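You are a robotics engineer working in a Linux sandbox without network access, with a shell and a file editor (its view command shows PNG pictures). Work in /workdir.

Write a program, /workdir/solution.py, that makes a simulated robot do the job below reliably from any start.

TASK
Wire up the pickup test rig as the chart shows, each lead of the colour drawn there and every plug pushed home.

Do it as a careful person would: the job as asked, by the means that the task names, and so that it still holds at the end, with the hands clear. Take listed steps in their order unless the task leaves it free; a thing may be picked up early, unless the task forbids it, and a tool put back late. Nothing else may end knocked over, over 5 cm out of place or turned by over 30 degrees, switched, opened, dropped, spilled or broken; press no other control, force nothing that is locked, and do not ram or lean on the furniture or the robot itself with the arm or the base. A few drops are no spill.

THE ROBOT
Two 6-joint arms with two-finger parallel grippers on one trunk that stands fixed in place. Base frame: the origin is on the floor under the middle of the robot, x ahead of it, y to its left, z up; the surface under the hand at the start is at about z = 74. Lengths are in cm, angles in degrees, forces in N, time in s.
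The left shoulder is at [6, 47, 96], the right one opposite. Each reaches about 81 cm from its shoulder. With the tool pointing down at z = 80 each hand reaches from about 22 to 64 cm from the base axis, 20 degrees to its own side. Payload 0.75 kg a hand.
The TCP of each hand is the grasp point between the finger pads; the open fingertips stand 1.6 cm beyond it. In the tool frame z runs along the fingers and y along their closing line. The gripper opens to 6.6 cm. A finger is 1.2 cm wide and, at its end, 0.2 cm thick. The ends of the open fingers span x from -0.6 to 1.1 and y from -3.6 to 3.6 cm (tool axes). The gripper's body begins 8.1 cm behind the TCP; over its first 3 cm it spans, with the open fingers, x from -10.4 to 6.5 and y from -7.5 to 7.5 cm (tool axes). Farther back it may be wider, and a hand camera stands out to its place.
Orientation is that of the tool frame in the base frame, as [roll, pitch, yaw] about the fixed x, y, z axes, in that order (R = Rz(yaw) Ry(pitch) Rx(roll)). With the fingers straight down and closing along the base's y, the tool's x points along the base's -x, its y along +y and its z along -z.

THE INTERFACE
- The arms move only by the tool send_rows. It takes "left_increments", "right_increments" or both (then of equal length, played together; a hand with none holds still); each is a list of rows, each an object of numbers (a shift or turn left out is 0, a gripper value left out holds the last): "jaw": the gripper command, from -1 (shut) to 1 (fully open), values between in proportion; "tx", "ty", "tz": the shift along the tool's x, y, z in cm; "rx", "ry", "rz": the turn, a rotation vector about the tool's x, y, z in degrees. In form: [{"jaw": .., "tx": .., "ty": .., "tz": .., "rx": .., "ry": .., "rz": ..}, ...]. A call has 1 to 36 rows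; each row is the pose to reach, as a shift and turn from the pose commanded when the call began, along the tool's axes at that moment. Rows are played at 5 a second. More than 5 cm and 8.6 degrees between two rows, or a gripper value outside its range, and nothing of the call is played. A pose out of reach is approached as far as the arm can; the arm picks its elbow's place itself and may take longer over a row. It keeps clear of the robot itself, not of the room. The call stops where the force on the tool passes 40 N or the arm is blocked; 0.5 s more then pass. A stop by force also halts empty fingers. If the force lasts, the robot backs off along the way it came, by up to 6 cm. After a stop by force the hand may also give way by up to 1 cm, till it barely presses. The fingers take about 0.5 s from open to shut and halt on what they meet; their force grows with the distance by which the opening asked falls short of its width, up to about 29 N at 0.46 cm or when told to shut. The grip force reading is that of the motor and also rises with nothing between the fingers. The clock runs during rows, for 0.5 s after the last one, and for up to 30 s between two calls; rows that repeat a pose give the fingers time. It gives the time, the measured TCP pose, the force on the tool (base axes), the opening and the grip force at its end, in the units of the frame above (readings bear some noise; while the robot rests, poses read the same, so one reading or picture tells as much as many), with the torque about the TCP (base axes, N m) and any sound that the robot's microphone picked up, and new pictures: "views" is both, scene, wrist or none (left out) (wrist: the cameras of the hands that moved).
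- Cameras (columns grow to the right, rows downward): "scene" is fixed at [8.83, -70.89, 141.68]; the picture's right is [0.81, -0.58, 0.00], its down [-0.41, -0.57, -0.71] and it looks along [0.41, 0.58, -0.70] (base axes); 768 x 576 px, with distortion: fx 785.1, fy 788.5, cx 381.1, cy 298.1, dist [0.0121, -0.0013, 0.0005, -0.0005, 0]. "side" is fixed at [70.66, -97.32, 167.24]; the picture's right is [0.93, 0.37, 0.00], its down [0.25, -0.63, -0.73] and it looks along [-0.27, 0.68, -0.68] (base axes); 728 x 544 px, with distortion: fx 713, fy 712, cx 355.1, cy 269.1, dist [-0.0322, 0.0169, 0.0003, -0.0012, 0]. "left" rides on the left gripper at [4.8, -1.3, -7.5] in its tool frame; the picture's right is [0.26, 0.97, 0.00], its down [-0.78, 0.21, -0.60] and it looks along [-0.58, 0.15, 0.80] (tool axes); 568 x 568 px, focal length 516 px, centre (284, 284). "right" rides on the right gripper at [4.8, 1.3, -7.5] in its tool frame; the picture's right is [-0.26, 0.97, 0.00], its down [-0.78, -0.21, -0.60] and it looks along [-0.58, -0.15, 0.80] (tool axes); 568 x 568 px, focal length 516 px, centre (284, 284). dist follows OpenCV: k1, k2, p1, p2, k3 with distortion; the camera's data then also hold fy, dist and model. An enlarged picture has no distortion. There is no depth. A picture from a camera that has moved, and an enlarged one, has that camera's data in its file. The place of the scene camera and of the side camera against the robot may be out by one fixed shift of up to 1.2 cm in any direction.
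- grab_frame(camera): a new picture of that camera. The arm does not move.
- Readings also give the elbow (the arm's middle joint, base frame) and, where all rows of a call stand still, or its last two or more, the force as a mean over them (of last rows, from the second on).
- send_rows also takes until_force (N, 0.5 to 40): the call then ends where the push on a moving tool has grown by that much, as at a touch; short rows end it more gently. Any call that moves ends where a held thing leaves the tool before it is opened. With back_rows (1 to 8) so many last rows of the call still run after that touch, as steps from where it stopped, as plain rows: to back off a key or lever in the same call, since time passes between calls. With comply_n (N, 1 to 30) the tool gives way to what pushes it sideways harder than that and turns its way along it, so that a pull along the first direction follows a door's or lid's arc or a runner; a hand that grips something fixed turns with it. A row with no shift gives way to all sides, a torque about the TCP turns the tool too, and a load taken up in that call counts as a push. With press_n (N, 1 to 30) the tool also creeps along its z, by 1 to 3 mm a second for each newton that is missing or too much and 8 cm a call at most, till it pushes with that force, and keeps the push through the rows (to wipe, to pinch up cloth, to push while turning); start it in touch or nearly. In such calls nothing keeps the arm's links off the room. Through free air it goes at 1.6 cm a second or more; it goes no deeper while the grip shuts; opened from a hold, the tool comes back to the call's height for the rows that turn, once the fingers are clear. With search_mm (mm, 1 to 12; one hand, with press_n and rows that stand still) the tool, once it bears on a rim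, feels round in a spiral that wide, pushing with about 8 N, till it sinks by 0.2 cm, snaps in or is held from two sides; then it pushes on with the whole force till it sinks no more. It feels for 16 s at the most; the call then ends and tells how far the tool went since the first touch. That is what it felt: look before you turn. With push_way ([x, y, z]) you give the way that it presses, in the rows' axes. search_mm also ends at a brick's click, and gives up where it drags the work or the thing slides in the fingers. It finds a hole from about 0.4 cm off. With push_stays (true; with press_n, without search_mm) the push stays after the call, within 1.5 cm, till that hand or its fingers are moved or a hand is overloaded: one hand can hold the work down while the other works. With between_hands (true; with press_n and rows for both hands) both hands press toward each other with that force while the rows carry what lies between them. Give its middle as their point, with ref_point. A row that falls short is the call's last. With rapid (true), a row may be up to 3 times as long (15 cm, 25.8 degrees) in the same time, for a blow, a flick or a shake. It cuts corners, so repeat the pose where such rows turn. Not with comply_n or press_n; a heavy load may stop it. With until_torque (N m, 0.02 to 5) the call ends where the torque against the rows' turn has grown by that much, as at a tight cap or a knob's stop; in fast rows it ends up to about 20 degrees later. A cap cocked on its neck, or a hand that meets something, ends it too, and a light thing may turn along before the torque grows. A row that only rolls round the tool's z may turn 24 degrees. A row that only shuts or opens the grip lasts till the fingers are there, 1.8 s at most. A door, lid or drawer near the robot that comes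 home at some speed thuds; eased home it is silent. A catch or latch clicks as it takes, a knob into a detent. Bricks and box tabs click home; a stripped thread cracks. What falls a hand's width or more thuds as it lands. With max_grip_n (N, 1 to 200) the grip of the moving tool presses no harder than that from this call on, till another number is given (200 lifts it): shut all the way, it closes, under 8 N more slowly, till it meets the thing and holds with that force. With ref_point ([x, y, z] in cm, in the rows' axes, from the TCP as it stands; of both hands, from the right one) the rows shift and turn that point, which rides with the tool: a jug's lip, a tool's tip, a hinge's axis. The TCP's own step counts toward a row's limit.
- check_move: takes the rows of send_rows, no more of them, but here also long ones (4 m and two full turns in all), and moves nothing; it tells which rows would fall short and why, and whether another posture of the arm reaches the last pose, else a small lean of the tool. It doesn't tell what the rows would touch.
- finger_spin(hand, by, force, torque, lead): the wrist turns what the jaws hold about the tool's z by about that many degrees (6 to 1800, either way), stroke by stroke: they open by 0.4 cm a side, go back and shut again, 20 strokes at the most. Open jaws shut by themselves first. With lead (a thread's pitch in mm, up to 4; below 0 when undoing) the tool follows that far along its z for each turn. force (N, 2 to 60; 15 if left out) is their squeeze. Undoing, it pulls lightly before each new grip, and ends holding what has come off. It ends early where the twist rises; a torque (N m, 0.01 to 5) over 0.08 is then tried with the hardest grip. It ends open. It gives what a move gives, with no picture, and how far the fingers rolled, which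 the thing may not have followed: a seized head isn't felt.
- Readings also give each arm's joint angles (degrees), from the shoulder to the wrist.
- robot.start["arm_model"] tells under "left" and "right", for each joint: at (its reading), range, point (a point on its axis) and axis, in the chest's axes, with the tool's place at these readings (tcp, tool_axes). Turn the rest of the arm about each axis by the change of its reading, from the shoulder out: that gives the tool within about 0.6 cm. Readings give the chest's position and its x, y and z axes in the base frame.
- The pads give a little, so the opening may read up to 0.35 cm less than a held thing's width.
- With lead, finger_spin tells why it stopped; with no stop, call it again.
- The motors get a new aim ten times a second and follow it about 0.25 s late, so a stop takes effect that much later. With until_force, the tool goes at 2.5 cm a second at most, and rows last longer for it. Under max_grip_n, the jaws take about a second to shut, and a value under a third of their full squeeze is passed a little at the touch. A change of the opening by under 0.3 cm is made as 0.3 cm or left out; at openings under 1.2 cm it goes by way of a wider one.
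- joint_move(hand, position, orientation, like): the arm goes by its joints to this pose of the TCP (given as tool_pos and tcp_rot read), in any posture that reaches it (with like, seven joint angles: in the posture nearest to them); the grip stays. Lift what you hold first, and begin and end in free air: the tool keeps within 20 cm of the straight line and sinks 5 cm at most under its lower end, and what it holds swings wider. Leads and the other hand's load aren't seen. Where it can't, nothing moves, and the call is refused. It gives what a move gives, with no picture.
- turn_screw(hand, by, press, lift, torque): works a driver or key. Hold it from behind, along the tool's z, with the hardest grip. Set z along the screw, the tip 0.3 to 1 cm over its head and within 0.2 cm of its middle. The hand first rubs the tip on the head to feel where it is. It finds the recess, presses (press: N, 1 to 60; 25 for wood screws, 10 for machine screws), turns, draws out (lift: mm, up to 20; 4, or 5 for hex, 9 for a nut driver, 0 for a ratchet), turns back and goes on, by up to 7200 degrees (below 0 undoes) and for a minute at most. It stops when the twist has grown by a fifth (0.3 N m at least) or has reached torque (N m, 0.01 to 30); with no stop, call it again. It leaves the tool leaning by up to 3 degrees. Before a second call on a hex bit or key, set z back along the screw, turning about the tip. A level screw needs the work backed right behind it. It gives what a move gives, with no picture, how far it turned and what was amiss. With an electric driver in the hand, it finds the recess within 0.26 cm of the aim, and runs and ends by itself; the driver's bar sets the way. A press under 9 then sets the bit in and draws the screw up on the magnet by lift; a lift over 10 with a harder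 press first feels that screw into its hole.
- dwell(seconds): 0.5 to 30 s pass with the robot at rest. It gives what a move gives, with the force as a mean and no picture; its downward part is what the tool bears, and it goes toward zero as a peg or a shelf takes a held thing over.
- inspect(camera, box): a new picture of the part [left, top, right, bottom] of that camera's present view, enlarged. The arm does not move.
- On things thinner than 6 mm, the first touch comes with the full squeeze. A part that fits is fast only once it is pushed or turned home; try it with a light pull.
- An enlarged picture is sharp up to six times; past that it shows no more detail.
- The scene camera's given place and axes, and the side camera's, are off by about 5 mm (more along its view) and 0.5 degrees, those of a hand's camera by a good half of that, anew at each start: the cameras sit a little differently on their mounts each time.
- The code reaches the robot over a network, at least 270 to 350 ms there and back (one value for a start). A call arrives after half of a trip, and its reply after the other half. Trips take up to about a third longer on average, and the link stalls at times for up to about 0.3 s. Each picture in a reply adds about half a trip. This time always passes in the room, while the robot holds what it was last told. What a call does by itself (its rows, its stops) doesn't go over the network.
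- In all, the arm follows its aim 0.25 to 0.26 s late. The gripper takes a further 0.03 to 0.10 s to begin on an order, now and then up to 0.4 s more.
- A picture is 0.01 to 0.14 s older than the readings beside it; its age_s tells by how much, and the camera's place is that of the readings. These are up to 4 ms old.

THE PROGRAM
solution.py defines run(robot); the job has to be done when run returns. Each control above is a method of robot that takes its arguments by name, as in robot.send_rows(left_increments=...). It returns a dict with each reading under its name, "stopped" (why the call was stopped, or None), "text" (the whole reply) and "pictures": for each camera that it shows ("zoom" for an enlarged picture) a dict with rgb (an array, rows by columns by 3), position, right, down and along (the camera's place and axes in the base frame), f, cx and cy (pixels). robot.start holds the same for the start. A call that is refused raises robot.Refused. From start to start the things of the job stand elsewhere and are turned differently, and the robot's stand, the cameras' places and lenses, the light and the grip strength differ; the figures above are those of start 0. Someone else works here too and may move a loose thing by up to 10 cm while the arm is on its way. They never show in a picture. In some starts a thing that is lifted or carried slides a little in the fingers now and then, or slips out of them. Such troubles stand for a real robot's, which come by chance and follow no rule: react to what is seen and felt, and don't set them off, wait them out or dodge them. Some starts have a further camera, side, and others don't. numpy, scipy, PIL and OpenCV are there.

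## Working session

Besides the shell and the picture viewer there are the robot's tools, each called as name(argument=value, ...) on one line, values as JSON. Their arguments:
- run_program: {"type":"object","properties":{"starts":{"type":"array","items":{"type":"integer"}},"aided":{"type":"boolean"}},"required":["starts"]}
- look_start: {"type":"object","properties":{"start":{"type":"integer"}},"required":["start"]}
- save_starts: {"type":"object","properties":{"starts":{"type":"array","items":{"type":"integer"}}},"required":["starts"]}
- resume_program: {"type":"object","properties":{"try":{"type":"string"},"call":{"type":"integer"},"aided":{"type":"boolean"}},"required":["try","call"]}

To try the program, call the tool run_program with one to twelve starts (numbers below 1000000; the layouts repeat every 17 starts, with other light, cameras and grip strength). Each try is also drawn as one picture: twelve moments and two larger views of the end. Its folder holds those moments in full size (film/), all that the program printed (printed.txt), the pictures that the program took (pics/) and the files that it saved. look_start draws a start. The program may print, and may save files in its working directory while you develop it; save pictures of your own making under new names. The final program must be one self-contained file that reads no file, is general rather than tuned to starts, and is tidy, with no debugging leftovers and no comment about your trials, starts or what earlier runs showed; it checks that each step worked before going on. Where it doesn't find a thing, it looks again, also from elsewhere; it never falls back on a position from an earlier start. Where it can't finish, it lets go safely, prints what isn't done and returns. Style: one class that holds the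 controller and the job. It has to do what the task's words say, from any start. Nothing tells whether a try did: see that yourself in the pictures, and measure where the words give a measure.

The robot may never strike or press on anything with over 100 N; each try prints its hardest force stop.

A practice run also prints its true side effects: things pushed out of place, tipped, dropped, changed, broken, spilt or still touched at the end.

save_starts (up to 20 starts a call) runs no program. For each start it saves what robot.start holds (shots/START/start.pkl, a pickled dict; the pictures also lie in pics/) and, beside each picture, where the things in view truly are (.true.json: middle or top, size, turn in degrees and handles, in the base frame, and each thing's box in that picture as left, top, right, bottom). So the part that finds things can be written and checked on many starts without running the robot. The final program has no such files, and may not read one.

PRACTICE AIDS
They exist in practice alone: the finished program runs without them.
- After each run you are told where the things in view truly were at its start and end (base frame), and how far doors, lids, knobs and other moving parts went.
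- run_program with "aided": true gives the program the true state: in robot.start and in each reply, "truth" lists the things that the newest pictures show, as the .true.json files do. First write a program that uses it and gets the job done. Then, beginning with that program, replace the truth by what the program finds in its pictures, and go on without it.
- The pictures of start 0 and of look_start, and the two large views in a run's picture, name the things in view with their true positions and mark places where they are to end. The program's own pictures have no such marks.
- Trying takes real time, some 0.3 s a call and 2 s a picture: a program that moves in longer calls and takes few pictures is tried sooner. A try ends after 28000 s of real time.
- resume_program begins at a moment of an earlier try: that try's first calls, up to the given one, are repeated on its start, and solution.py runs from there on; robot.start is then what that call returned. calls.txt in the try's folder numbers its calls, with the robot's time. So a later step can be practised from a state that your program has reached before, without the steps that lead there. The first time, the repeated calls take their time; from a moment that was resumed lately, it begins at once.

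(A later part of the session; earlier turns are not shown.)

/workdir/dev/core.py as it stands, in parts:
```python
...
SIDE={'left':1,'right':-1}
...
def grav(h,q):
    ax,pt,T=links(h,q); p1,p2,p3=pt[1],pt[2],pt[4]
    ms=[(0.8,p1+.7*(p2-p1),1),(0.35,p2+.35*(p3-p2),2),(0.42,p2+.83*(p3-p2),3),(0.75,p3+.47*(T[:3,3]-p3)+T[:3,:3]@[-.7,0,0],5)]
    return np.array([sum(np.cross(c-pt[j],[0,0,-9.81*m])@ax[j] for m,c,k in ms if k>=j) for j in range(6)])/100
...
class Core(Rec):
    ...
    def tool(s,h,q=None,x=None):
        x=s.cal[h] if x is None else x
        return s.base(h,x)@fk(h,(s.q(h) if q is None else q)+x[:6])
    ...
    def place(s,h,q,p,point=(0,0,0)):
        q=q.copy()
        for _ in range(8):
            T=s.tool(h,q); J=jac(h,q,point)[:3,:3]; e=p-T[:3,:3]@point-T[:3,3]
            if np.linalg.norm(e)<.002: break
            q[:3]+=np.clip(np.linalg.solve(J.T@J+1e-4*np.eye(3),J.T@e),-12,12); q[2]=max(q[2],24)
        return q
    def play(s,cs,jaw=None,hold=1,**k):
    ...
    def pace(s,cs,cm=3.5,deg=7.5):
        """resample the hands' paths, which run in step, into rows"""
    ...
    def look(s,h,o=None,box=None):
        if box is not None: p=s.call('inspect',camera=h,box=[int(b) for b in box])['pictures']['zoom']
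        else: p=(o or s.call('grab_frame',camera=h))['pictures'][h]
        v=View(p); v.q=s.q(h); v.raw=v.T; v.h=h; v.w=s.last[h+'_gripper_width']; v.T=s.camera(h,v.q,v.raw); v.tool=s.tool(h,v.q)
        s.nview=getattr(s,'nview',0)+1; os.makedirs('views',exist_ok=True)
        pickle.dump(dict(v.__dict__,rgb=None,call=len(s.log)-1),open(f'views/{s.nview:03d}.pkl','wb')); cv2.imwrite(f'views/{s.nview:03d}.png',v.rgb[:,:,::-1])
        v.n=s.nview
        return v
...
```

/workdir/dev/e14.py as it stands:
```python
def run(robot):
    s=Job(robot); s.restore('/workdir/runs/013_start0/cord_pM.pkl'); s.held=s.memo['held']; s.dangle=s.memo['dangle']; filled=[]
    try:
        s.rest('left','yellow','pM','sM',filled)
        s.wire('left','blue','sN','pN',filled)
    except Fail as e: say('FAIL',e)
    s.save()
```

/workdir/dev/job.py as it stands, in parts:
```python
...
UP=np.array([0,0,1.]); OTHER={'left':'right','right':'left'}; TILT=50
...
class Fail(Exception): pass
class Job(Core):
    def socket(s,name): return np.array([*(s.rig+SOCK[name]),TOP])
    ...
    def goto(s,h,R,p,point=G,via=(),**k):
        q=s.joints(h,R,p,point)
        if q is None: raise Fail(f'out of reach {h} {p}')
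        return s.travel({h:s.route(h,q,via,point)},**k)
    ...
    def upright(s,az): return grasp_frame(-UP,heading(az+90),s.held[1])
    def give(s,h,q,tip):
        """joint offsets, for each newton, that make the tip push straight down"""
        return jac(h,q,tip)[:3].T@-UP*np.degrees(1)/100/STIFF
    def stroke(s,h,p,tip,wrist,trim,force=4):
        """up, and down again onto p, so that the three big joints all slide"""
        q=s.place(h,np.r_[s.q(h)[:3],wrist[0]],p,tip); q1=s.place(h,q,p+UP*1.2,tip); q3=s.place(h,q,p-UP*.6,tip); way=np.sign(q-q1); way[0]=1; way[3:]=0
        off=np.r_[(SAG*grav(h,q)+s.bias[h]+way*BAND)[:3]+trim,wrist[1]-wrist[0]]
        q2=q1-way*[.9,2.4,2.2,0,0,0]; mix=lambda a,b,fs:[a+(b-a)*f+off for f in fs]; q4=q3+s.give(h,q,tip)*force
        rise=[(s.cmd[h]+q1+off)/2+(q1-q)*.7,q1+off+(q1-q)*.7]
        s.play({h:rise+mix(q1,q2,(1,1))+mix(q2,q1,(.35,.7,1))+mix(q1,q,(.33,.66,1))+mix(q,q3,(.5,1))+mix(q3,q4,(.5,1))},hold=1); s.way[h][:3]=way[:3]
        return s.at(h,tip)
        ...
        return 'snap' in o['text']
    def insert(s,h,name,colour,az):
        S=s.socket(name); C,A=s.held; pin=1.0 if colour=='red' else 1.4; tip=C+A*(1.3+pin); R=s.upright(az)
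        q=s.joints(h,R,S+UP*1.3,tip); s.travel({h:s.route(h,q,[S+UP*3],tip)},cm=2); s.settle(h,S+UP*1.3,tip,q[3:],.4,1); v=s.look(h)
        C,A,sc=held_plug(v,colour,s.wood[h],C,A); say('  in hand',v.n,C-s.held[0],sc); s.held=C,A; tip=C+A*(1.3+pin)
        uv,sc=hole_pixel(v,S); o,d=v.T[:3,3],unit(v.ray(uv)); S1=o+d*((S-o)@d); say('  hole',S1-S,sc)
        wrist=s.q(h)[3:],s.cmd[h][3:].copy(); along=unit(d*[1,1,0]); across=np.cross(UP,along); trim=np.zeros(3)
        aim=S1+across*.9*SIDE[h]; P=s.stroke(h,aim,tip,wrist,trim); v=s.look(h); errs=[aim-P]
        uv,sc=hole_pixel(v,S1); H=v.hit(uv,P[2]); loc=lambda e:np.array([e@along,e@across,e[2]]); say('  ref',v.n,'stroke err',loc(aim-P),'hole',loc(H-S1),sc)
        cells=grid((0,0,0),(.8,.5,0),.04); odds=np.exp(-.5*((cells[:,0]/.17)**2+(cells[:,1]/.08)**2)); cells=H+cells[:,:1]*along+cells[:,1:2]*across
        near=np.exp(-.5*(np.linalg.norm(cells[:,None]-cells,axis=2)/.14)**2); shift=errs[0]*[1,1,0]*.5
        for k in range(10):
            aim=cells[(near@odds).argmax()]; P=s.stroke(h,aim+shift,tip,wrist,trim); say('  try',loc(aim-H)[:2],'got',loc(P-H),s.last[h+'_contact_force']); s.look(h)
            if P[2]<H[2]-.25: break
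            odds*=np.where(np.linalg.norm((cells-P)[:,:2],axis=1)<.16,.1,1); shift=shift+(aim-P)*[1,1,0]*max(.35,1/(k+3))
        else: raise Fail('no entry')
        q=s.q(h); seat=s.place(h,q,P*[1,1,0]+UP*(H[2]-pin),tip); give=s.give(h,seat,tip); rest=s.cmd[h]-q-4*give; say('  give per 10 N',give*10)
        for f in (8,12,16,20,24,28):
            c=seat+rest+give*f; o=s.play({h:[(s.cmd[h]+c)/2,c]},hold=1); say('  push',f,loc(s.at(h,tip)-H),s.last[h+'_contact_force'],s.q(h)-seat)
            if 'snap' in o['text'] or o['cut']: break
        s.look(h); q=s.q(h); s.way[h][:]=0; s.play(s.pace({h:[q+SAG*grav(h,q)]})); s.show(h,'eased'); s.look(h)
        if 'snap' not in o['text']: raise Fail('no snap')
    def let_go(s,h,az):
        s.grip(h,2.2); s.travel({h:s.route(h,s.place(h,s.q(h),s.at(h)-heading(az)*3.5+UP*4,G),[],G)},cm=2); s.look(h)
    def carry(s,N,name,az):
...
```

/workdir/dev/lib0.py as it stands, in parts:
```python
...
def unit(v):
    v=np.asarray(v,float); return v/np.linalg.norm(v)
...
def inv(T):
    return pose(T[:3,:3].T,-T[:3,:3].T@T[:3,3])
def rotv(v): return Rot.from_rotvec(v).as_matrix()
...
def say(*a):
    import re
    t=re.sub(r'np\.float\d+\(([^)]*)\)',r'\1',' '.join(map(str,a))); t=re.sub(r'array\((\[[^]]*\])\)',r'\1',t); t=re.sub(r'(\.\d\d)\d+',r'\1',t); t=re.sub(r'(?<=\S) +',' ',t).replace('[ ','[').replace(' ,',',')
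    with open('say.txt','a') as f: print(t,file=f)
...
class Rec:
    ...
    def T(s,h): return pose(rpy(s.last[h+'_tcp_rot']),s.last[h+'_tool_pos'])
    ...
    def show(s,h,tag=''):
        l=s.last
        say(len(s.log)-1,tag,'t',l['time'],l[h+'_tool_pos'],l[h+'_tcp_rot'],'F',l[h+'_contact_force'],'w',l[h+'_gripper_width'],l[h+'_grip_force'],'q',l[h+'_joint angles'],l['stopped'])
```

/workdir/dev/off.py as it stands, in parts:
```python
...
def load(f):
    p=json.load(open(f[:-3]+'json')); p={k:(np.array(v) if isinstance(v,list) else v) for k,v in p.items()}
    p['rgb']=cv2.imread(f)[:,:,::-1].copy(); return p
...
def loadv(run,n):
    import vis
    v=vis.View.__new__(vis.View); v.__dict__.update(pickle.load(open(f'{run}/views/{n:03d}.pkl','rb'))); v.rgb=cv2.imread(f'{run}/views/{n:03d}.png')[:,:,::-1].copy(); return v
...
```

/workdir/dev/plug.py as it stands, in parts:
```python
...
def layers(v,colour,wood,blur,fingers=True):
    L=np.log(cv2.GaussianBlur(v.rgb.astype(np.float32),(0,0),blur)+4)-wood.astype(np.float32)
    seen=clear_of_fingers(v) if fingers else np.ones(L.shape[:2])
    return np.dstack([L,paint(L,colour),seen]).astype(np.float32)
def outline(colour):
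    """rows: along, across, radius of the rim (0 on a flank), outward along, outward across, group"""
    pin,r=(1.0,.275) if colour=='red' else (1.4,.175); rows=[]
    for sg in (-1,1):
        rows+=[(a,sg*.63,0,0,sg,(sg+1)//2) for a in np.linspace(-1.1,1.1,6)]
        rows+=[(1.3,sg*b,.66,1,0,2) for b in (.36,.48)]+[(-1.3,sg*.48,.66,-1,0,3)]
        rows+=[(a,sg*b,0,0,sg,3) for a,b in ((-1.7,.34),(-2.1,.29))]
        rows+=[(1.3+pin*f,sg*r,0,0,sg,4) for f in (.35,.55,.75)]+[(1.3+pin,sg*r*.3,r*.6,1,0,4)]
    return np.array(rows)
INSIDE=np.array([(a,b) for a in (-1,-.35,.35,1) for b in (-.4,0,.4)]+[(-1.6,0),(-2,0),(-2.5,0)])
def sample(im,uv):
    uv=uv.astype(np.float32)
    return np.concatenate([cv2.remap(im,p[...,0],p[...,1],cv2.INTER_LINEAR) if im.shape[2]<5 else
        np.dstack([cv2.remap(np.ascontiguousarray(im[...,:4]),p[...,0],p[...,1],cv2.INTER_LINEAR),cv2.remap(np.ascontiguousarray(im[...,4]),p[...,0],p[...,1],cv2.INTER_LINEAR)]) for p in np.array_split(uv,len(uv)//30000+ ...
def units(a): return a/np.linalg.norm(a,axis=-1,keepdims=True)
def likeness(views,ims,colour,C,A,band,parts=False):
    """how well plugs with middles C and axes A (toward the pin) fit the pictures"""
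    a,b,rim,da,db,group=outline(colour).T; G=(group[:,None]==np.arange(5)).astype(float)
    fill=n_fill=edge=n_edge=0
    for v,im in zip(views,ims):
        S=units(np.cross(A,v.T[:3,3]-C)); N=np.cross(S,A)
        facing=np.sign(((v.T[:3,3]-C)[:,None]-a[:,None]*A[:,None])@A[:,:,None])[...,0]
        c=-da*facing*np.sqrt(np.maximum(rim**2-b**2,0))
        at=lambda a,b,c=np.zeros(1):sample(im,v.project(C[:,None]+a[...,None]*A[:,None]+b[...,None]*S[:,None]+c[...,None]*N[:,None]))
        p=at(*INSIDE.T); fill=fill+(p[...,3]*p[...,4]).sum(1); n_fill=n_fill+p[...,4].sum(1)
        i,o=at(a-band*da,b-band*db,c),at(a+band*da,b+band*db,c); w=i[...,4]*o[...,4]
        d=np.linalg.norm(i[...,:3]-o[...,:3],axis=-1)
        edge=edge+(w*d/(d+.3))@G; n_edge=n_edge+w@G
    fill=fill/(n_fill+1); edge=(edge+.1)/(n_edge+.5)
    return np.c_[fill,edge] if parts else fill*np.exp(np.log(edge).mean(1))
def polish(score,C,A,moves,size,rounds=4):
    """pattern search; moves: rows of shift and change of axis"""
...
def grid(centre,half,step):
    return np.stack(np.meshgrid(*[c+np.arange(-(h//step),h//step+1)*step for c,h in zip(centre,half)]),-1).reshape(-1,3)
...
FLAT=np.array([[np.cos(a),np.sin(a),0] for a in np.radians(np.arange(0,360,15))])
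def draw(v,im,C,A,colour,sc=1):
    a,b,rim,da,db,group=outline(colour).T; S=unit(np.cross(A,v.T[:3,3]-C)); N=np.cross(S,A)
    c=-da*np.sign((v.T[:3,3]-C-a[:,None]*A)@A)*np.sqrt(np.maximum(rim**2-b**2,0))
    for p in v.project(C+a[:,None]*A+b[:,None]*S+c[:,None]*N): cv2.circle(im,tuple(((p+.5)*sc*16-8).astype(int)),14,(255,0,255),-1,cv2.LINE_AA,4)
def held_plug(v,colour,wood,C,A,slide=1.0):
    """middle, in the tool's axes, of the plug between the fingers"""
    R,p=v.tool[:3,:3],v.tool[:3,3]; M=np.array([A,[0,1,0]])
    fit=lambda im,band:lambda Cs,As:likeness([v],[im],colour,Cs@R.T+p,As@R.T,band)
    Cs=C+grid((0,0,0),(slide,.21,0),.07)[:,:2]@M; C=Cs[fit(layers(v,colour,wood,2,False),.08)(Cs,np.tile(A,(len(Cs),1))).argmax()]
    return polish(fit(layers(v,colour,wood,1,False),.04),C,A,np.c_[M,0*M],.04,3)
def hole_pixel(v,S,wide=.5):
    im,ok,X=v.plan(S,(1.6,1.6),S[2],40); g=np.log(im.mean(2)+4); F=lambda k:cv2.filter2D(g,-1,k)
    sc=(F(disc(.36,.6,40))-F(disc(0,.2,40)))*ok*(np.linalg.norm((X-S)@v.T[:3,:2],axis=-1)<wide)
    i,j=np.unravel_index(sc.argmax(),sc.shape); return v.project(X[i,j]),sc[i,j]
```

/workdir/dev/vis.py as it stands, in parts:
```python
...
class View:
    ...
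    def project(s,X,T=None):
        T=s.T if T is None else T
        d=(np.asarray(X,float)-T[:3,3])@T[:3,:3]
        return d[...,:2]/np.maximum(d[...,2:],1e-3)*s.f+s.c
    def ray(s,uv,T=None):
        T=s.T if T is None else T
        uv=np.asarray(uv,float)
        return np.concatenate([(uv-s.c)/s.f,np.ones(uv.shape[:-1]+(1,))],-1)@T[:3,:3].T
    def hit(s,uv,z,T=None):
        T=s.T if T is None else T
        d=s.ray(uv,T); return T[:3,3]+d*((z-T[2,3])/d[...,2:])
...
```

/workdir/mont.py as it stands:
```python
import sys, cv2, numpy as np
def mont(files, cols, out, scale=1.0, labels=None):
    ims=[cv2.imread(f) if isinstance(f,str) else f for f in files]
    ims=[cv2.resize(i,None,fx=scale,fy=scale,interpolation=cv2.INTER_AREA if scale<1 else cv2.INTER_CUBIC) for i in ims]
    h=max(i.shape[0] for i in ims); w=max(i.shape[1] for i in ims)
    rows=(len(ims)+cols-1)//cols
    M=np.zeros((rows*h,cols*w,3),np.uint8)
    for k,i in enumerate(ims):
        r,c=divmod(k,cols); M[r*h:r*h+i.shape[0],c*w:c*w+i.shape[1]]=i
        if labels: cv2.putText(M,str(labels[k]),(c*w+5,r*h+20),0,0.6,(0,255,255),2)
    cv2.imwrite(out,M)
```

View /workdir/view/a.png

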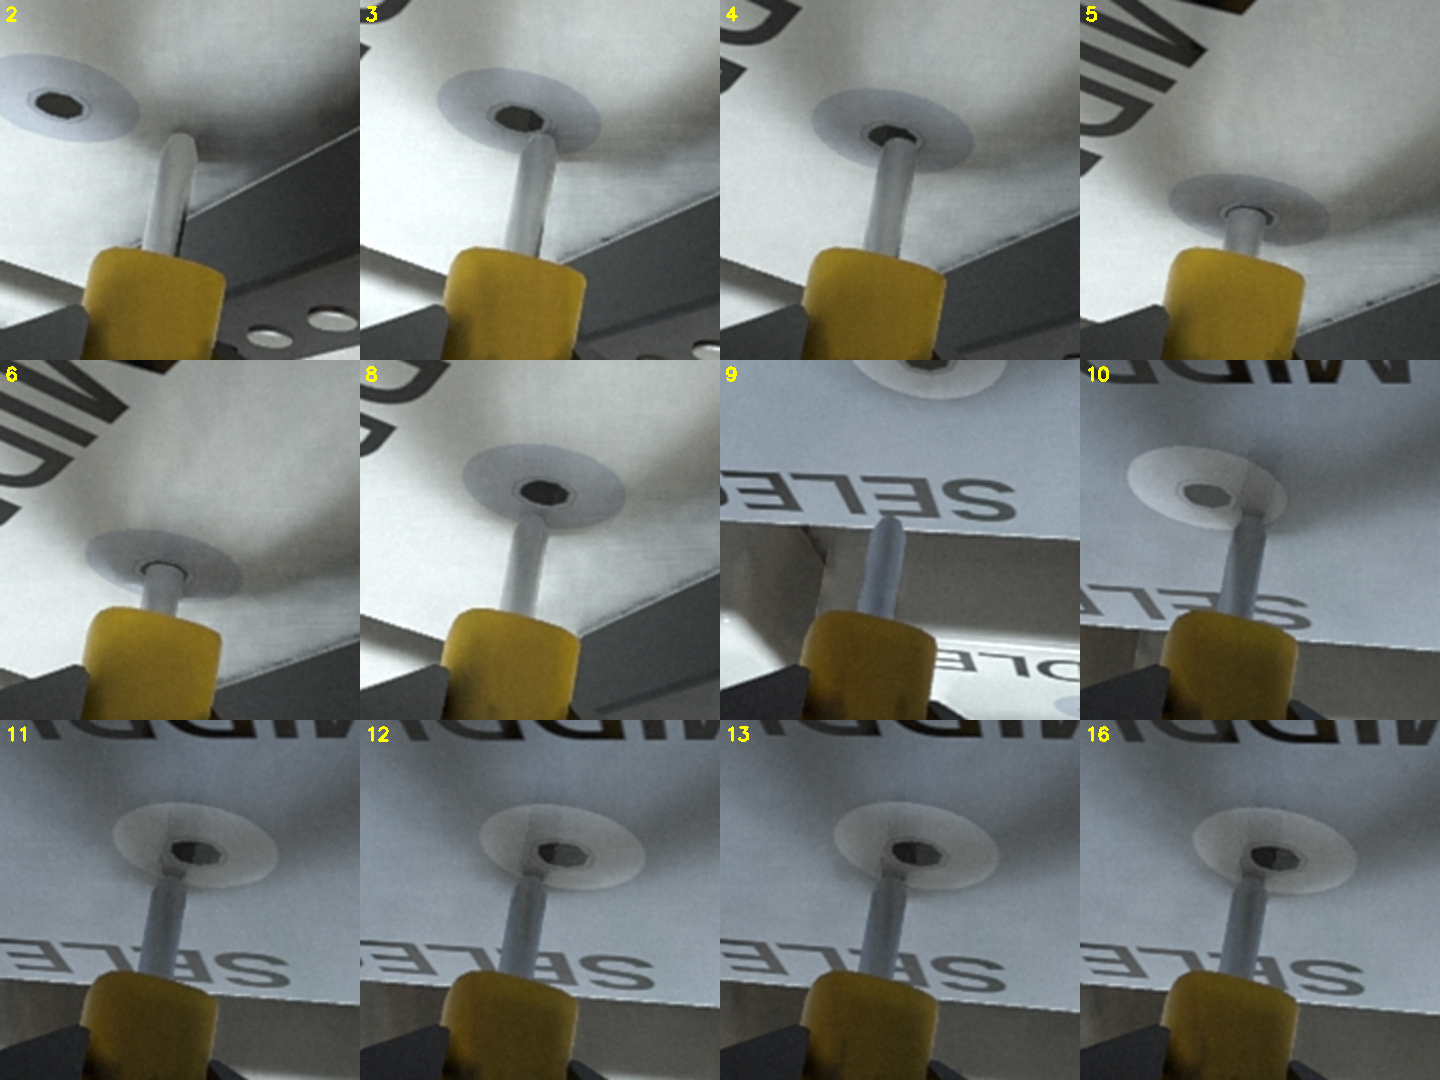

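```bash
cd /workdir/dev && python3 - <<'EOF'
s=open('plug.py').read()
i=s.index('def outline('); j=s.index('INSIDE=')
s=s[:i]+'''def outline(colour,close=False):
    """rows: along, across, radius of the rim (0 on a flank), outward along, outward across, group"""
    pin,r=(1.0,.275) if colour=='red' else (1.4,.175); rows=[]; end=1.3+pin
    for sg in (-1,1):
        if close:
            rows+=[(a,sg*.62,0,0,sg,0) for a in np.linspace(-1.1,1.1,6)]
            rows+=[(1.28,sg*b,.6,1,0,1) for b in (.06,.24,.34)]+[(-1.3,sg*b,.64,-1,0,2) for b in (.44,.5)]
            rows+=[(a,sg*b,0,0,sg,3) for a,b in ((-1.6,.36),(-1.9,.325),(-2.2,.29))]
            rows+=[(1.3+pin*f,sg*r,0,0,sg,4) for f in (.35,.55,.75)]
            rows+=[(end,sg*r*.2,r*.5,1,0,5),(end-.08,sg*r*.7,0,.45,sg*.9,5)]
            continue
        rows+=[(a,sg*.63,0,0,sg,(sg+1)//2) for a in np.linspace(-1.1,1.1,6)]
        rows+=[(1.3,sg*b,.66,1,0,2) for b in (.36,.48)]+[(-1.3,sg*.48,.66,-1,0,3)]
        rows+=[(a,sg*b,0,0,sg,3) for a,b in ((-1.7,.34),(-2.1,.29))]
        rows+=[(1.3+pin*f,sg*r,0,0,sg,4) for f in (.35,.55,.75)]+[(1.3+pin,sg*r*.3,r*.6,1,0,4)]
    return np.array(rows)
'''+s[j:]
s=s.replace("def likeness(views,ims,colour,C,A,band,parts=False):","def likeness(views,ims,colour,C,A,band,parts=False,close=False):")
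s=s.replace("a,b,rim,da,db,group=outline(colour).T; G=(group[:,None]==np.arange(5)).astype(float)","a,b,rim,da,db,group=outline(colour,close).T; G=(group[:,None]==np.unique(group)).astype(float)")
s=s.replace("def draw(v,im,C,A,colour,sc=1):\n    a,b,rim,da,db,group=outline(colour).T;","def draw(v,im,C,A,colour,sc=1,close=False):\n    a,b,rim,da,db,group=outline(colour,close).T;")
i=s.index('def held_plug('); j=s.index('def hole_pixel(')
s=s[:i]+'''def held_plug(views,colour,wood,C0,A0):
    """middle and axis, in the tool's axes, of the plug between the fingers"""
    import copy
    views=[copy.copy(v) for v in views]; Y=np.array([0,1.,0]); N0=np.cross(Y,A0)
    for v in views: v.T=inv(v.tool)@v.T
    def fit(blur,band):
        ims=[layers(v,colour,wood,blur,False) for v in views]
        doubt=lambda C,A:np.exp(-.012*np.log1p(((C-C0)@N0/.15)**2)-.012*np.log1p((A@N0/.05)**2)-.02*(A[:,1]/.03)**2)
        return lambda C,A:likeness(views,ims,colour,C,A,band,close=True)*doubt(C,A)
    P=grid((0,0,0),(1.2,.21,.31),.1); P=P[np.round(P[:,2]*10)%3==0]; Cs=C0+P@np.array([A0,Y,N0]); coarse=fit(2.2,.1); fine=fit(1,.04); out=[]
    for turn in np.radians([0,-8,8,-17,17,-28,28,-40,40]):
        A=rotv(Y*turn)@A0; sc=coarse(Cs,np.tile(A,(len(Cs),1))); out.append((sc.max(),Cs[sc.argmax()],A))
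    out=sorted(out,key=lambda o:-o[0])[:3]; res=[]
    for _,C,A in out:
        N=np.cross(Y,A); ray=unit(C-views[0].T[:3,3]); moves=np.array([[*A,0,0,0],[*Y,0,0,0],[*ray*2.5,0,0,0],[0,0,0,*N*.8],[0,0,0,*Y*.3]])
        res.append(polish(fine,C,A,moves,.04,3))
    return max(res,key=lambda r:r[2])
'''+s[j:]
open('plug.py','w').write(s)
EOF
cat > m14.py <<'EOF'
from off import *
from plug import *
import time
st=pickle.load(open('/workdir/runs/013_start0/cord_pM.pkl','rb')); C0,A0=st['memo']['held']; ims=[]
CB,AB=np.array([.29,0,1.22]),unit([.77,0,.64])
for run,ns,C,A in (('019',[1],C0,A0),('019',[1,2],C0,A0),('019',[9],C0,A0),('019',[9,10],C0,A0),('019',[11],C0,A0),('017',[12,13],CB,AB),('017',[16],CB,AB)):
    vs=[loadv(glob.glob(f'/workdir/runs/{run}*')[0],n) for n in ns]; v=vs[0]; t0=time.time()
    C,A,sc=held_plug(vs,'yellow',st['wood']['left'],C,A); R,p=v.tool[:3,:3],v.tool[:3,3]
    im=cv2.resize(v.rgb,None,fx=3,fy=3,interpolation=cv2.INTER_CUBIC); draw(v,im,R@C+p,R@A,'yellow',3,True)
    t=v.project(R@(C+A*2.7)+p); print(run,ns,C,np.degrees([np.arctan2(A[0],A[2]),A[1]]),t,round(sc,2),round(time.time()-t0,2)); cv2.circle(im,tuple((t*3+1).astype(int)),3,(255,0,0),-1)
    ims.append(im[180:1140,760:1060,::-1].copy())
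mont(ims,7,'/workdir/view/a.png',.9)
EOF
python3 m14.py
```

```text
019 [1] [-0.006 -0.046  1.522] [48.786 -0.344] [331.588  88.377] 0.64 0.6
019 [1, 2] [-0.006 -0.066  1.526] [49.036 -0.169] [331.139  87.92 ] 0.64 1.19
019 [9] [ 0.157 -0.126  1.045] [50.617 -1.374] [329.134  84.393] 0.57 0.47
019 [9, 10] [ 0.14  -0.133  1.094] [44.062 -0.342] [326.553  92.63 ] 0.6 1.05
019 [11] [ 0.184 -0.139  0.973] [51.075 -1.547] [329.242  82.851] 0.6 0.46
017 [12, 13] [ 0.065 -0.006  0.844] [49.81 -0.  ] [331.972 101.474] 0.66 1.31
017 [16] [-0.308 -0.021  0.961] [75.52   1.545] [342.932 109.492] 0.31 0.47
```

View /workdir/view/a.png

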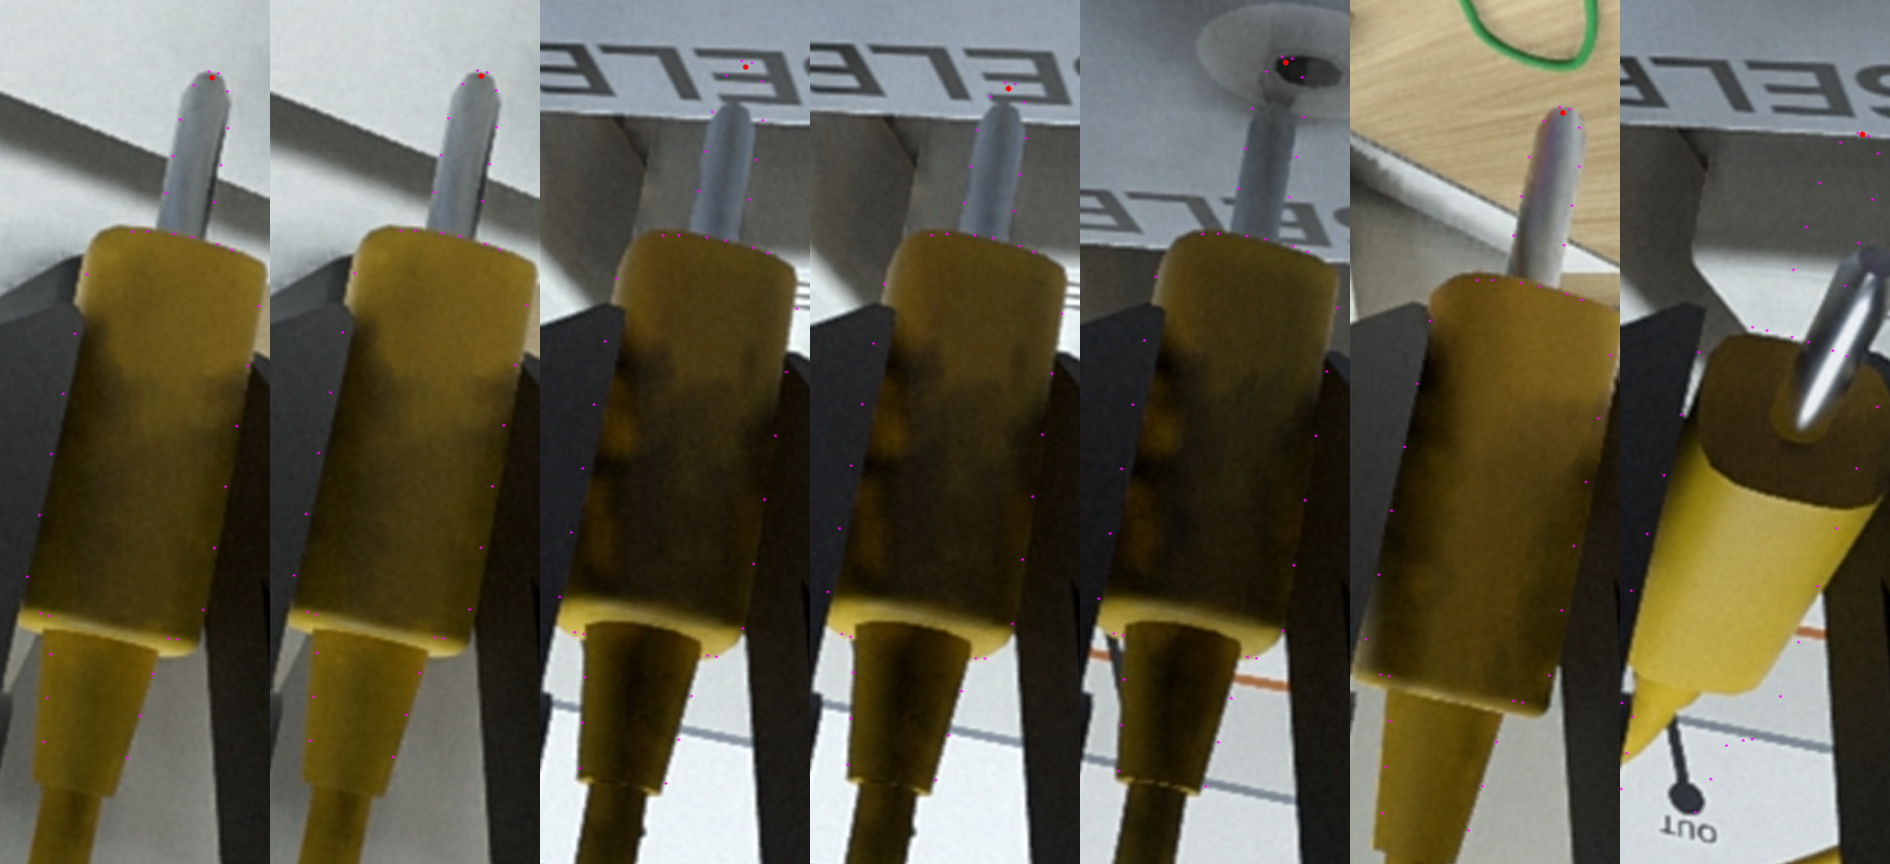

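```bash
cd /workdir/dev && python3 - <<'EOF'
s=open('plug.py').read()
i=s.index('def held_plug('); j=s.index('def hole_pixel(')
s=s[:i]+'''def held_plug(views,colour,wood,C0,A0,parts=False):
    """middle and axis, in the tool's axes, of the plug between the fingers; only edges that stay put in all views count"""
    v=views[0]; T=inv(v.tool)@v.T; Y=np.array([0,1.,0]); N0=np.cross(Y,A0)
    ims=[layers(u,colour,wood,1.1,False)[...,:4] for u in views]
    a,b,rim,da,db,group=outline(colour,True).T; G=(group[:,None]==np.unique(group)).astype(float); G/=G.sum(0); band=np.array([.08,.05,.14,.07,.04,.045])[group.astype(int)]
    def score(C,A,parts=False):
        S=units(np.cross(A,T[:3,3]-C)); N=np.cross(S,A); facing=np.sign(((T[:3,3]-C)[:,None]-a[:,None]*A[:,None])@A[:,:,None])[...,0]
        c=-da*facing*np.sqrt(np.maximum(rim**2-b**2,0))
        at=lambda a,b,c=np.zeros(1):v.project(C[:,None]+a[...,None]*A[:,None]+b[...,None]*S[:,None]+c[...,None]*N[:,None],T)
        i,o,m=at(a-band*da,b-band*db,c),at(a+band*da,b+band*db,c),at(*INSIDE.T)
        d=np.exp(np.mean([np.log(.03+np.linalg.norm((sample(im,i)-sample(im,o))[...,:3],axis=-1)) for im in ims],0))
        edge=(d/(d+.4))@G; fill=np.mean([sample(im,m)[...,3].mean(1) for im in ims],0)
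        if parts: return fill,edge
        return np.sqrt(fill)*np.exp(np.log(edge).mean(1)-.02*np.log1p((A@N0/.07)**2)-.02*(A[:,1]/.03)**2)
    P=grid((0,0,0),(1.21,.21,0),.06); Cs=C0+P[:,:2]@np.array([A0,Y]); out=[]
    for turn in np.radians(np.arange(-30,31,3)):
        A=rotv(Y*turn)@A0; sc=score(Cs,np.tile(A,(len(Cs),1))); out.append((sc.max(),Cs[sc.argmax()],A))
    res=[polish(score,C,A,np.array([[*A,0,0,0],[*Y,0,0,0],[0,0,0,*np.cross(Y,A)*.8],[0,0,0,*Y*.3]]),.03,3) for _,C,A in sorted(out,key=lambda o:-o[0])[:3]]
    best=max(res,key=lambda r:r[2])
    if parts: print(score(best[0][None],best[1][None],True),np.array([o[0] for o in out]).round(2))
    return best
'''+s[j:]
open('plug.py','w').write(s)
s=open('m14.py').read()
s=s.replace("C,A,sc=held_plug(vs,'yellow',st['wood']['left'],C,A)","C,A,sc=held_plug(vs,'yellow',st['wood']['left'],C,A,True)").replace("('019',[11],C0,A0)","('019',[9,10,11],C0,A0)")
open('m14.py','w').write(s)
EOF
python3 m14.py
```

```text
(array([1.], dtype=float32), array([[0.727, 0.791, 0.733, 0.809, 0.613, 0.648]])) [0.44 0.45 0.45 0.47 0.5  0.52 0.54 0.6  0.66 0.69 0.63 0.58 0.48 0.47 0.46 0.43 0.41 0.39 0.42 0.44 0.45]
019 [1] [ 0.178 -0.143  1.031] [46.611  0.128] [331.408  87.642] 0.71 0.44
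(array([1.], dtype=float32), array([[0.705, 0.76 , 0.741, 0.809, 0.509, 0.597]])) [0.43 0.43 0.45 0.44 0.45 0.47 0.5  0.54 0.62 0.65 0.6  0.56 0.52 0.51 0.49 0.47 0.45 0.44 0.44 0.44 0.45]
019 [1, 2] [ 0.184 -0.143  1.036] [46.106  0.257] [331.451  87.958] 0.67 0.92
(array([0.971], dtype=float32), array([[0.623, 0.756, 0.78 , 0.896, 0.45 , 0.625]])) [0.42 0.44 0.46 0.46 0.5  0.54 0.6  0.63 0.61 0.6  0.63 0.63 0.62 0.56 0.53 0.5  0.46 0.46 0.44 0.45 0.44]
019 [9] [ 0.172 -0.143  1.026] [50.045 -0.902] [329.386  84.491] 0.66 0.42
(array([0.971], dtype=float32), array([[0.636, 0.761, 0.752, 0.88 , 0.541, 0.578]])) [0.42 0.45 0.48 0.47 0.51 0.55 0.62 0.63 0.61 0.59 0.59 0.57 0.58 0.52 0.48 0.47 0.46 0.46 0.44 0.44 0.43]
019 [9, 10] [ 0.164 -0.135  1.013] [41.045  0.   ] [325.938  96.693] 0.65 0.81
(array([0.98], dtype=float32), array([[0.612, 0.78 , 0.719, 0.888, 0.558, 0.509]])) [0.42 0.45 0.48 0.48 0.52 0.55 0.61 0.63 0.62 0.6  0.6  0.58 0.58 0.53 0.48 0.46 0.47 0.47 0.44 0.44 0.43]
019 [9, 10, 11] [ 0.163 -0.143  1.014] [46.106 -0.773] [327.045  89.745] 0.65 1.56
(array([0.999], dtype=float32), array([[0.772, 0.782, 0.885, 0.867, 0.531, 0.464]])) [0.46 0.46 0.49 0.5  0.5  0.51 0.54 0.59 0.63 0.67 0.69 0.66 0.65 0.61 0.57 0.56 0.53 0.54 0.53 0.52 0.5 ]
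017 [12, 13] [0.007 0.022 0.985] [50.519 -0.128] [332.026 101.791] 0.7 0.89
(array([0.738], dtype=float32), array([[0.536, 0.733, 0.656, 0.593, 0.261, 0.47 ]])) [0.35 0.36 0.35 0.31 0.28 0.29 0.3  0.3  0.32 0.31 0.31 0.31 0.35 0.34 0.34 0.34 0.35 0.36 0.38 0.38 0.39]
017 [16] [-0.271 -0.082  0.759] [82.673 -0.515] [338.7   111.589] 0.41 0.46
```

View /workdir/view/a.png

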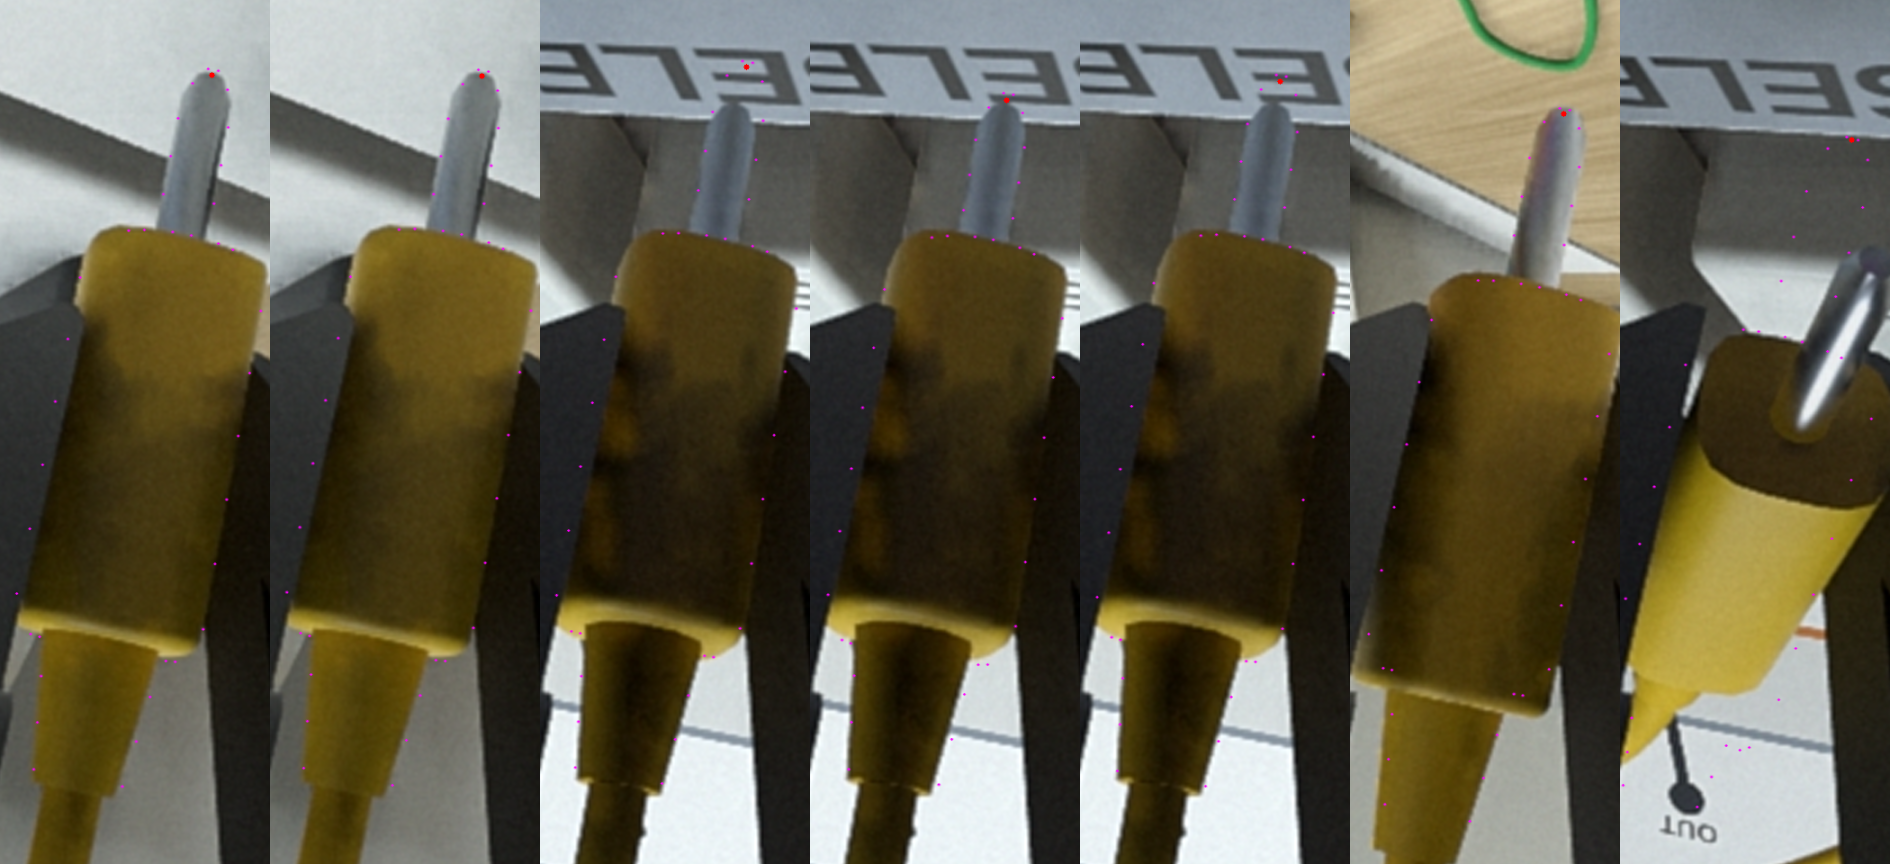

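```bash
cd /workdir/dev && python3 - <<'EOF'
s=open('plug.py').read()
s=s.replace('''        if parts: return fill,edge
        return np.sqrt(fill)*np.exp(np.log(edge).mean(1)-''','''        m=at(core,0*core); broken=np.mean([np.linalg.norm(np.diff(sample(im,m)[...,:3],axis=1),axis=-1).max(1) for im in ims],0)
        if parts: return fill,edge,broken
        return np.sqrt(fill)*np.exp(np.log(edge).mean(1)-.5*np.minimum(broken,.6)-''')
s=s.replace("    def score(C,A,parts=False):","    core=a.max()-np.arange(.07,.6,.075)\n    def score(C,A,parts=False):")
open('plug.py','w').write(s)
EOF
python3 m14.py
```

```text
(array([1.], dtype=float32), array([[0.726, 0.781, 0.743, 0.806, 0.609, 0.658]]), array([0.039], dtype=float32)) [0.43 0.44 0.44 0.47 0.49 0.51 0.53 0.59 0.65 0.67 0.62 0.48 0.43 0.4  0.41 0.41 0.4  0.38 0.41 0.43 0.44]
019 [1] [ 0.184 -0.143  1.036] [46.106  0.129] [331.143  87.872] 0.69 0.42
(array([1.], dtype=float32), array([[0.723, 0.759, 0.733, 0.788, 0.505, 0.61 ]]), array([0.042], dtype=float32)) [0.42 0.42 0.44 0.43 0.44 0.46 0.49 0.53 0.61 0.64 0.57 0.47 0.42 0.41 0.39 0.39 0.37 0.39 0.38 0.38 0.4 ]
019 [1, 2] [ 0.184 -0.135  1.036] [45.763  0.128] [331.291  88.396] 0.66 0.75
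(array([0.965], dtype=float32), array([[0.646, 0.747, 0.748, 0.88 , 0.481, 0.68 ]]), array([0.046], dtype=float32)) [0.41 0.43 0.45 0.45 0.49 0.53 0.59 0.59 0.54 0.47 0.49 0.46 0.47 0.41 0.39 0.38 0.38 0.39 0.4  0.39 0.39]
019 [9] [ 0.159 -0.135  1.019] [40.61  -0.129] [325.246  97.384] 0.63 0.4
(array([0.971], dtype=float32), array([[0.635, 0.761, 0.753, 0.876, 0.543, 0.576]]), array([0.046], dtype=float32)) [0.41 0.44 0.47 0.46 0.49 0.53 0.61 0.6  0.55 0.49 0.49 0.46 0.49 0.41 0.37 0.35 0.35 0.34 0.33 0.33 0.37]
019 [9, 10] [ 0.164 -0.135  1.013] [41.045 -0.129] [325.638  96.611] 0.63 0.75
(array([0.973], dtype=float32), array([[0.633, 0.766, 0.718, 0.87 , 0.579, 0.538]]), array([0.064], dtype=float32)) [0.41 0.44 0.47 0.47 0.5  0.54 0.6  0.6  0.57 0.52 0.5  0.43 0.45 0.39 0.36 0.34 0.35 0.34 0.33 0.33 0.33]
019 [9, 10, 11] [ 0.161 -0.135  1.006] [41.479 -0.258] [325.596  96.237] 0.62 1.13
(array([0.999], dtype=float32), array([[0.763, 0.779, 0.889, 0.871, 0.524, 0.464]]), array([0.079], dtype=float32)) [0.44 0.44 0.47 0.49 0.47 0.49 0.52 0.57 0.61 0.65 0.66 0.63 0.59 0.53 0.5  0.48 0.44 0.48 0.5  0.49 0.48]
017 [12, 13] [0.007 0.015 0.985] [51.549 -0.258] [331.997 100.627] 0.67 0.68
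(array([0.732], dtype=float32), array([[0.632, 0.54 , 0.682, 0.602, 0.277, 0.556]]), array([0.086], dtype=float32)) [0.33 0.33 0.28 0.24 0.25 0.24 0.27 0.27 0.29 0.29 0.3  0.3  0.33 0.33 0.32 0.32 0.32 0.35 0.36 0.36 0.37]
017 [16] [-0.227 -0.03   0.768] [79.672  1.546] [347.133 109.651] 0.39 0.44
```

```bash
cd /workdir/dev && python3 - <<'EOF'
s=open('job.py').read()
i=s.index('    def insert('); j=s.index('    def let_go(')
s=s[:i]+'''    def insert(s,h,name,colour,az):
        S=s.socket(name); C,A=s.held; pin=1.0 if colour=='red' else 1.4; tip=C+A*(1.3+pin); R=s.upright(az); vs=[s.look(h)]
        vs.append(s.look(h,s.goto(h,R,S+UP*2.8,tip,cm=2,hold=2,views='wrist')))
        vs.append(s.look(h,s.goto(h,R,S+UP*1.2,tip,cm=2,hold=2,views='wrist'))); v=vs[-1]
        C,A,sc=held_plug(vs,colour,s.wood[h],C,A); say('  in hand',v.n,C,'was',s.held[0],'tilt',np.degrees([np.arctan2(A[0],A[2]),np.arctan2(s.held[1][0],s.held[1][2]),A[1]]),sc); s.held=C,A; tip=C+A*(1.3+pin)
        uv,sc=hole_pixel(v,S); o,d=v.T[:3,3],unit(v.ray(uv)); S1=o+d*((S-o)@d); say('  hole',S1-S,sc,'lean',s.tool(h)[:3,:3]@A)
        wrist=s.q(h)[3:],s.cmd[h][3:].copy(); along=unit(d*[1,1,0]); across=np.cross(UP,along); trim=np.zeros(3)
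        aim=S1+across*.9*SIDE[h]; P=s.stroke(h,aim,tip,wrist,trim,2); v=s.look(h); shift=(aim-P)*[.8,.8,0]
        uv,sc=hole_pixel(v,S1); H=v.hit(uv,P[2]); loc=lambda e:np.array([e@along,e@across,e[2]]); say('  ref',v.n,'stroke err',loc(aim-P),'hole',loc(H-S1),sc)
        cells=grid((0,0,0),(.8,.5,0),.04); odds=(1+(cells[:,0]/.2)**2+(cells[:,1]/.1)**2)**-2.5; cells=H+cells[:,:1]*along+cells[:,1:2]*across
        near=np.exp(-.5*(np.linalg.norm(cells[:,None]-cells,axis=2)/.12)**2)
        for k in range(12):
            aim=cells[(near@odds).argmax()]; P=s.stroke(h,aim+shift,tip,wrist,trim,2); say('  try',loc(aim-H)[:2],'got',loc(P-H),s.last[h+'_contact_force']); s.look(h)
            if P[2]<H[2]-.25: break
            odds*=1-.9*np.exp(-(np.linalg.norm((cells-P)[:,:2],axis=1)/.13)**4); shift=shift+(aim-P)*[1,1,0]*max(.3,1/(k+2))
        else: raise Fail('no entry')
        q=s.q(h); seat=s.place(h,q,P*[1,1,0]+UP*(H[2]-pin),tip); give=s.give(h,seat,tip); rest=s.cmd[h]-s.place(h,q,P*[1,1,0]+UP*(H[2]-.6),tip)-2*give; say('  give per 10 N',give*10)
        for f in (6,12,16,20,24,28):
            c=seat+rest+give*f; o=s.play({h:[(s.cmd[h]+c)/2,c]},hold=1); say('  push',f,loc(s.at(h,tip)-H),s.last[h+'_contact_force'],s.q(h)-seat)
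            if 'snap' in o['text'] or o['cut']: break
        s.look(h); q=s.q(h); s.way[h][:]=0; s.play(s.pace({h:[q+SAG*grav(h,q)]})); s.show(h,'eased'); s.look(h)
        if 'snap' not in o['text']: raise Fail('no snap')
'''+s[j:]
open('job.py','w').write(s)
EOF
python3 build.py lib0.py ik.py vis.py plug.py core.py job.py e14.py
```

```text
(no output)
```

resume_program(try="013_start0", call=48)

```text
start 0: the program ran to its end; ended at 239 s after 53 calls; force stops 1, the hardest at 40 N; side effects: tr middle lead a is still touched; picture: runs/020_start0/film.png
truly, at the start (base frame, cm): blue lead middle [56.1, 25.7, 74.3]; blue plug middle [57.3, 16.3, 74.6], turned 131.0 degrees; blue plug middle [53.3, 16.6, 74.6], turned 42.0 degrees; yellow lead middle [49.8, 27.4, 74.3]; yellow plug middle [48.3, 18.0, 74.6], turned 95.0 degrees; yellow plug middle [44.5, 19.4, 74.6], turned 102.0 degrees; red lead middle [38.0, 26.2, 74.3]; red plug middle [38.4, 16.9, 74.6], turned 130.0 degrees; red plug middle [34.5, 17.6, 74.6], turned 126.0 degrees; black lead middle [24.3, 25.5, 74.3]; black plug middle [26.7, 16.2, 74.6], turned 141.0 degrees; black plug middle [22.7, 16.1, 74.6], turned 122.0 degrees; green lead middle [58.6, -40.0, 74.3]; green plug middle [54.9, -31.2, 74.6], turned 82.0 degrees; green plug middle [51.7, -33.5, 74.6], turned 170.0 degrees; black lead middle [44.2, -41.9, 74.3]
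truly, at the end (base frame, cm): blue lead middle [56.1, 25.7, 74.3]; blue plug middle [57.3, 16.3, 74.6], turned 131.0 degrees; blue plug middle [53.3, 16.6, 74.6], turned 46.0 degrees; yellow lead middle [47.4, -8.7, 88.2]; yellow plug middle [41.2, -7.6, 80.0], turned 157.0 degrees; yellow plug middle [51.7, -6.5, 79.3], turned 104.0 degrees; red lead middle [38.0, 26.2, 74.3]; red plug middle [38.4, 16.9, 74.6], turned 130.0 degrees; red plug middle [34.5, 17.6, 74.6], turned 126.0 degrees; black lead middle [24.3, 25.5, 74.3]; black plug middle [26.7, 16.2, 74.6], turned 141.0 degrees; black plug middle [22.7, 16.1, 74.6], turned 122.0 degrees; green lead middle [58.6, -40.0, 74.3]; green plug middle [54.9, -31.2, 74.6], turned 82.0 degrees; green plug middle [51.7, -33.5, 74.6], turned 170.0 degrees; black lead middle [44.2, -41.9, 74.3]
```

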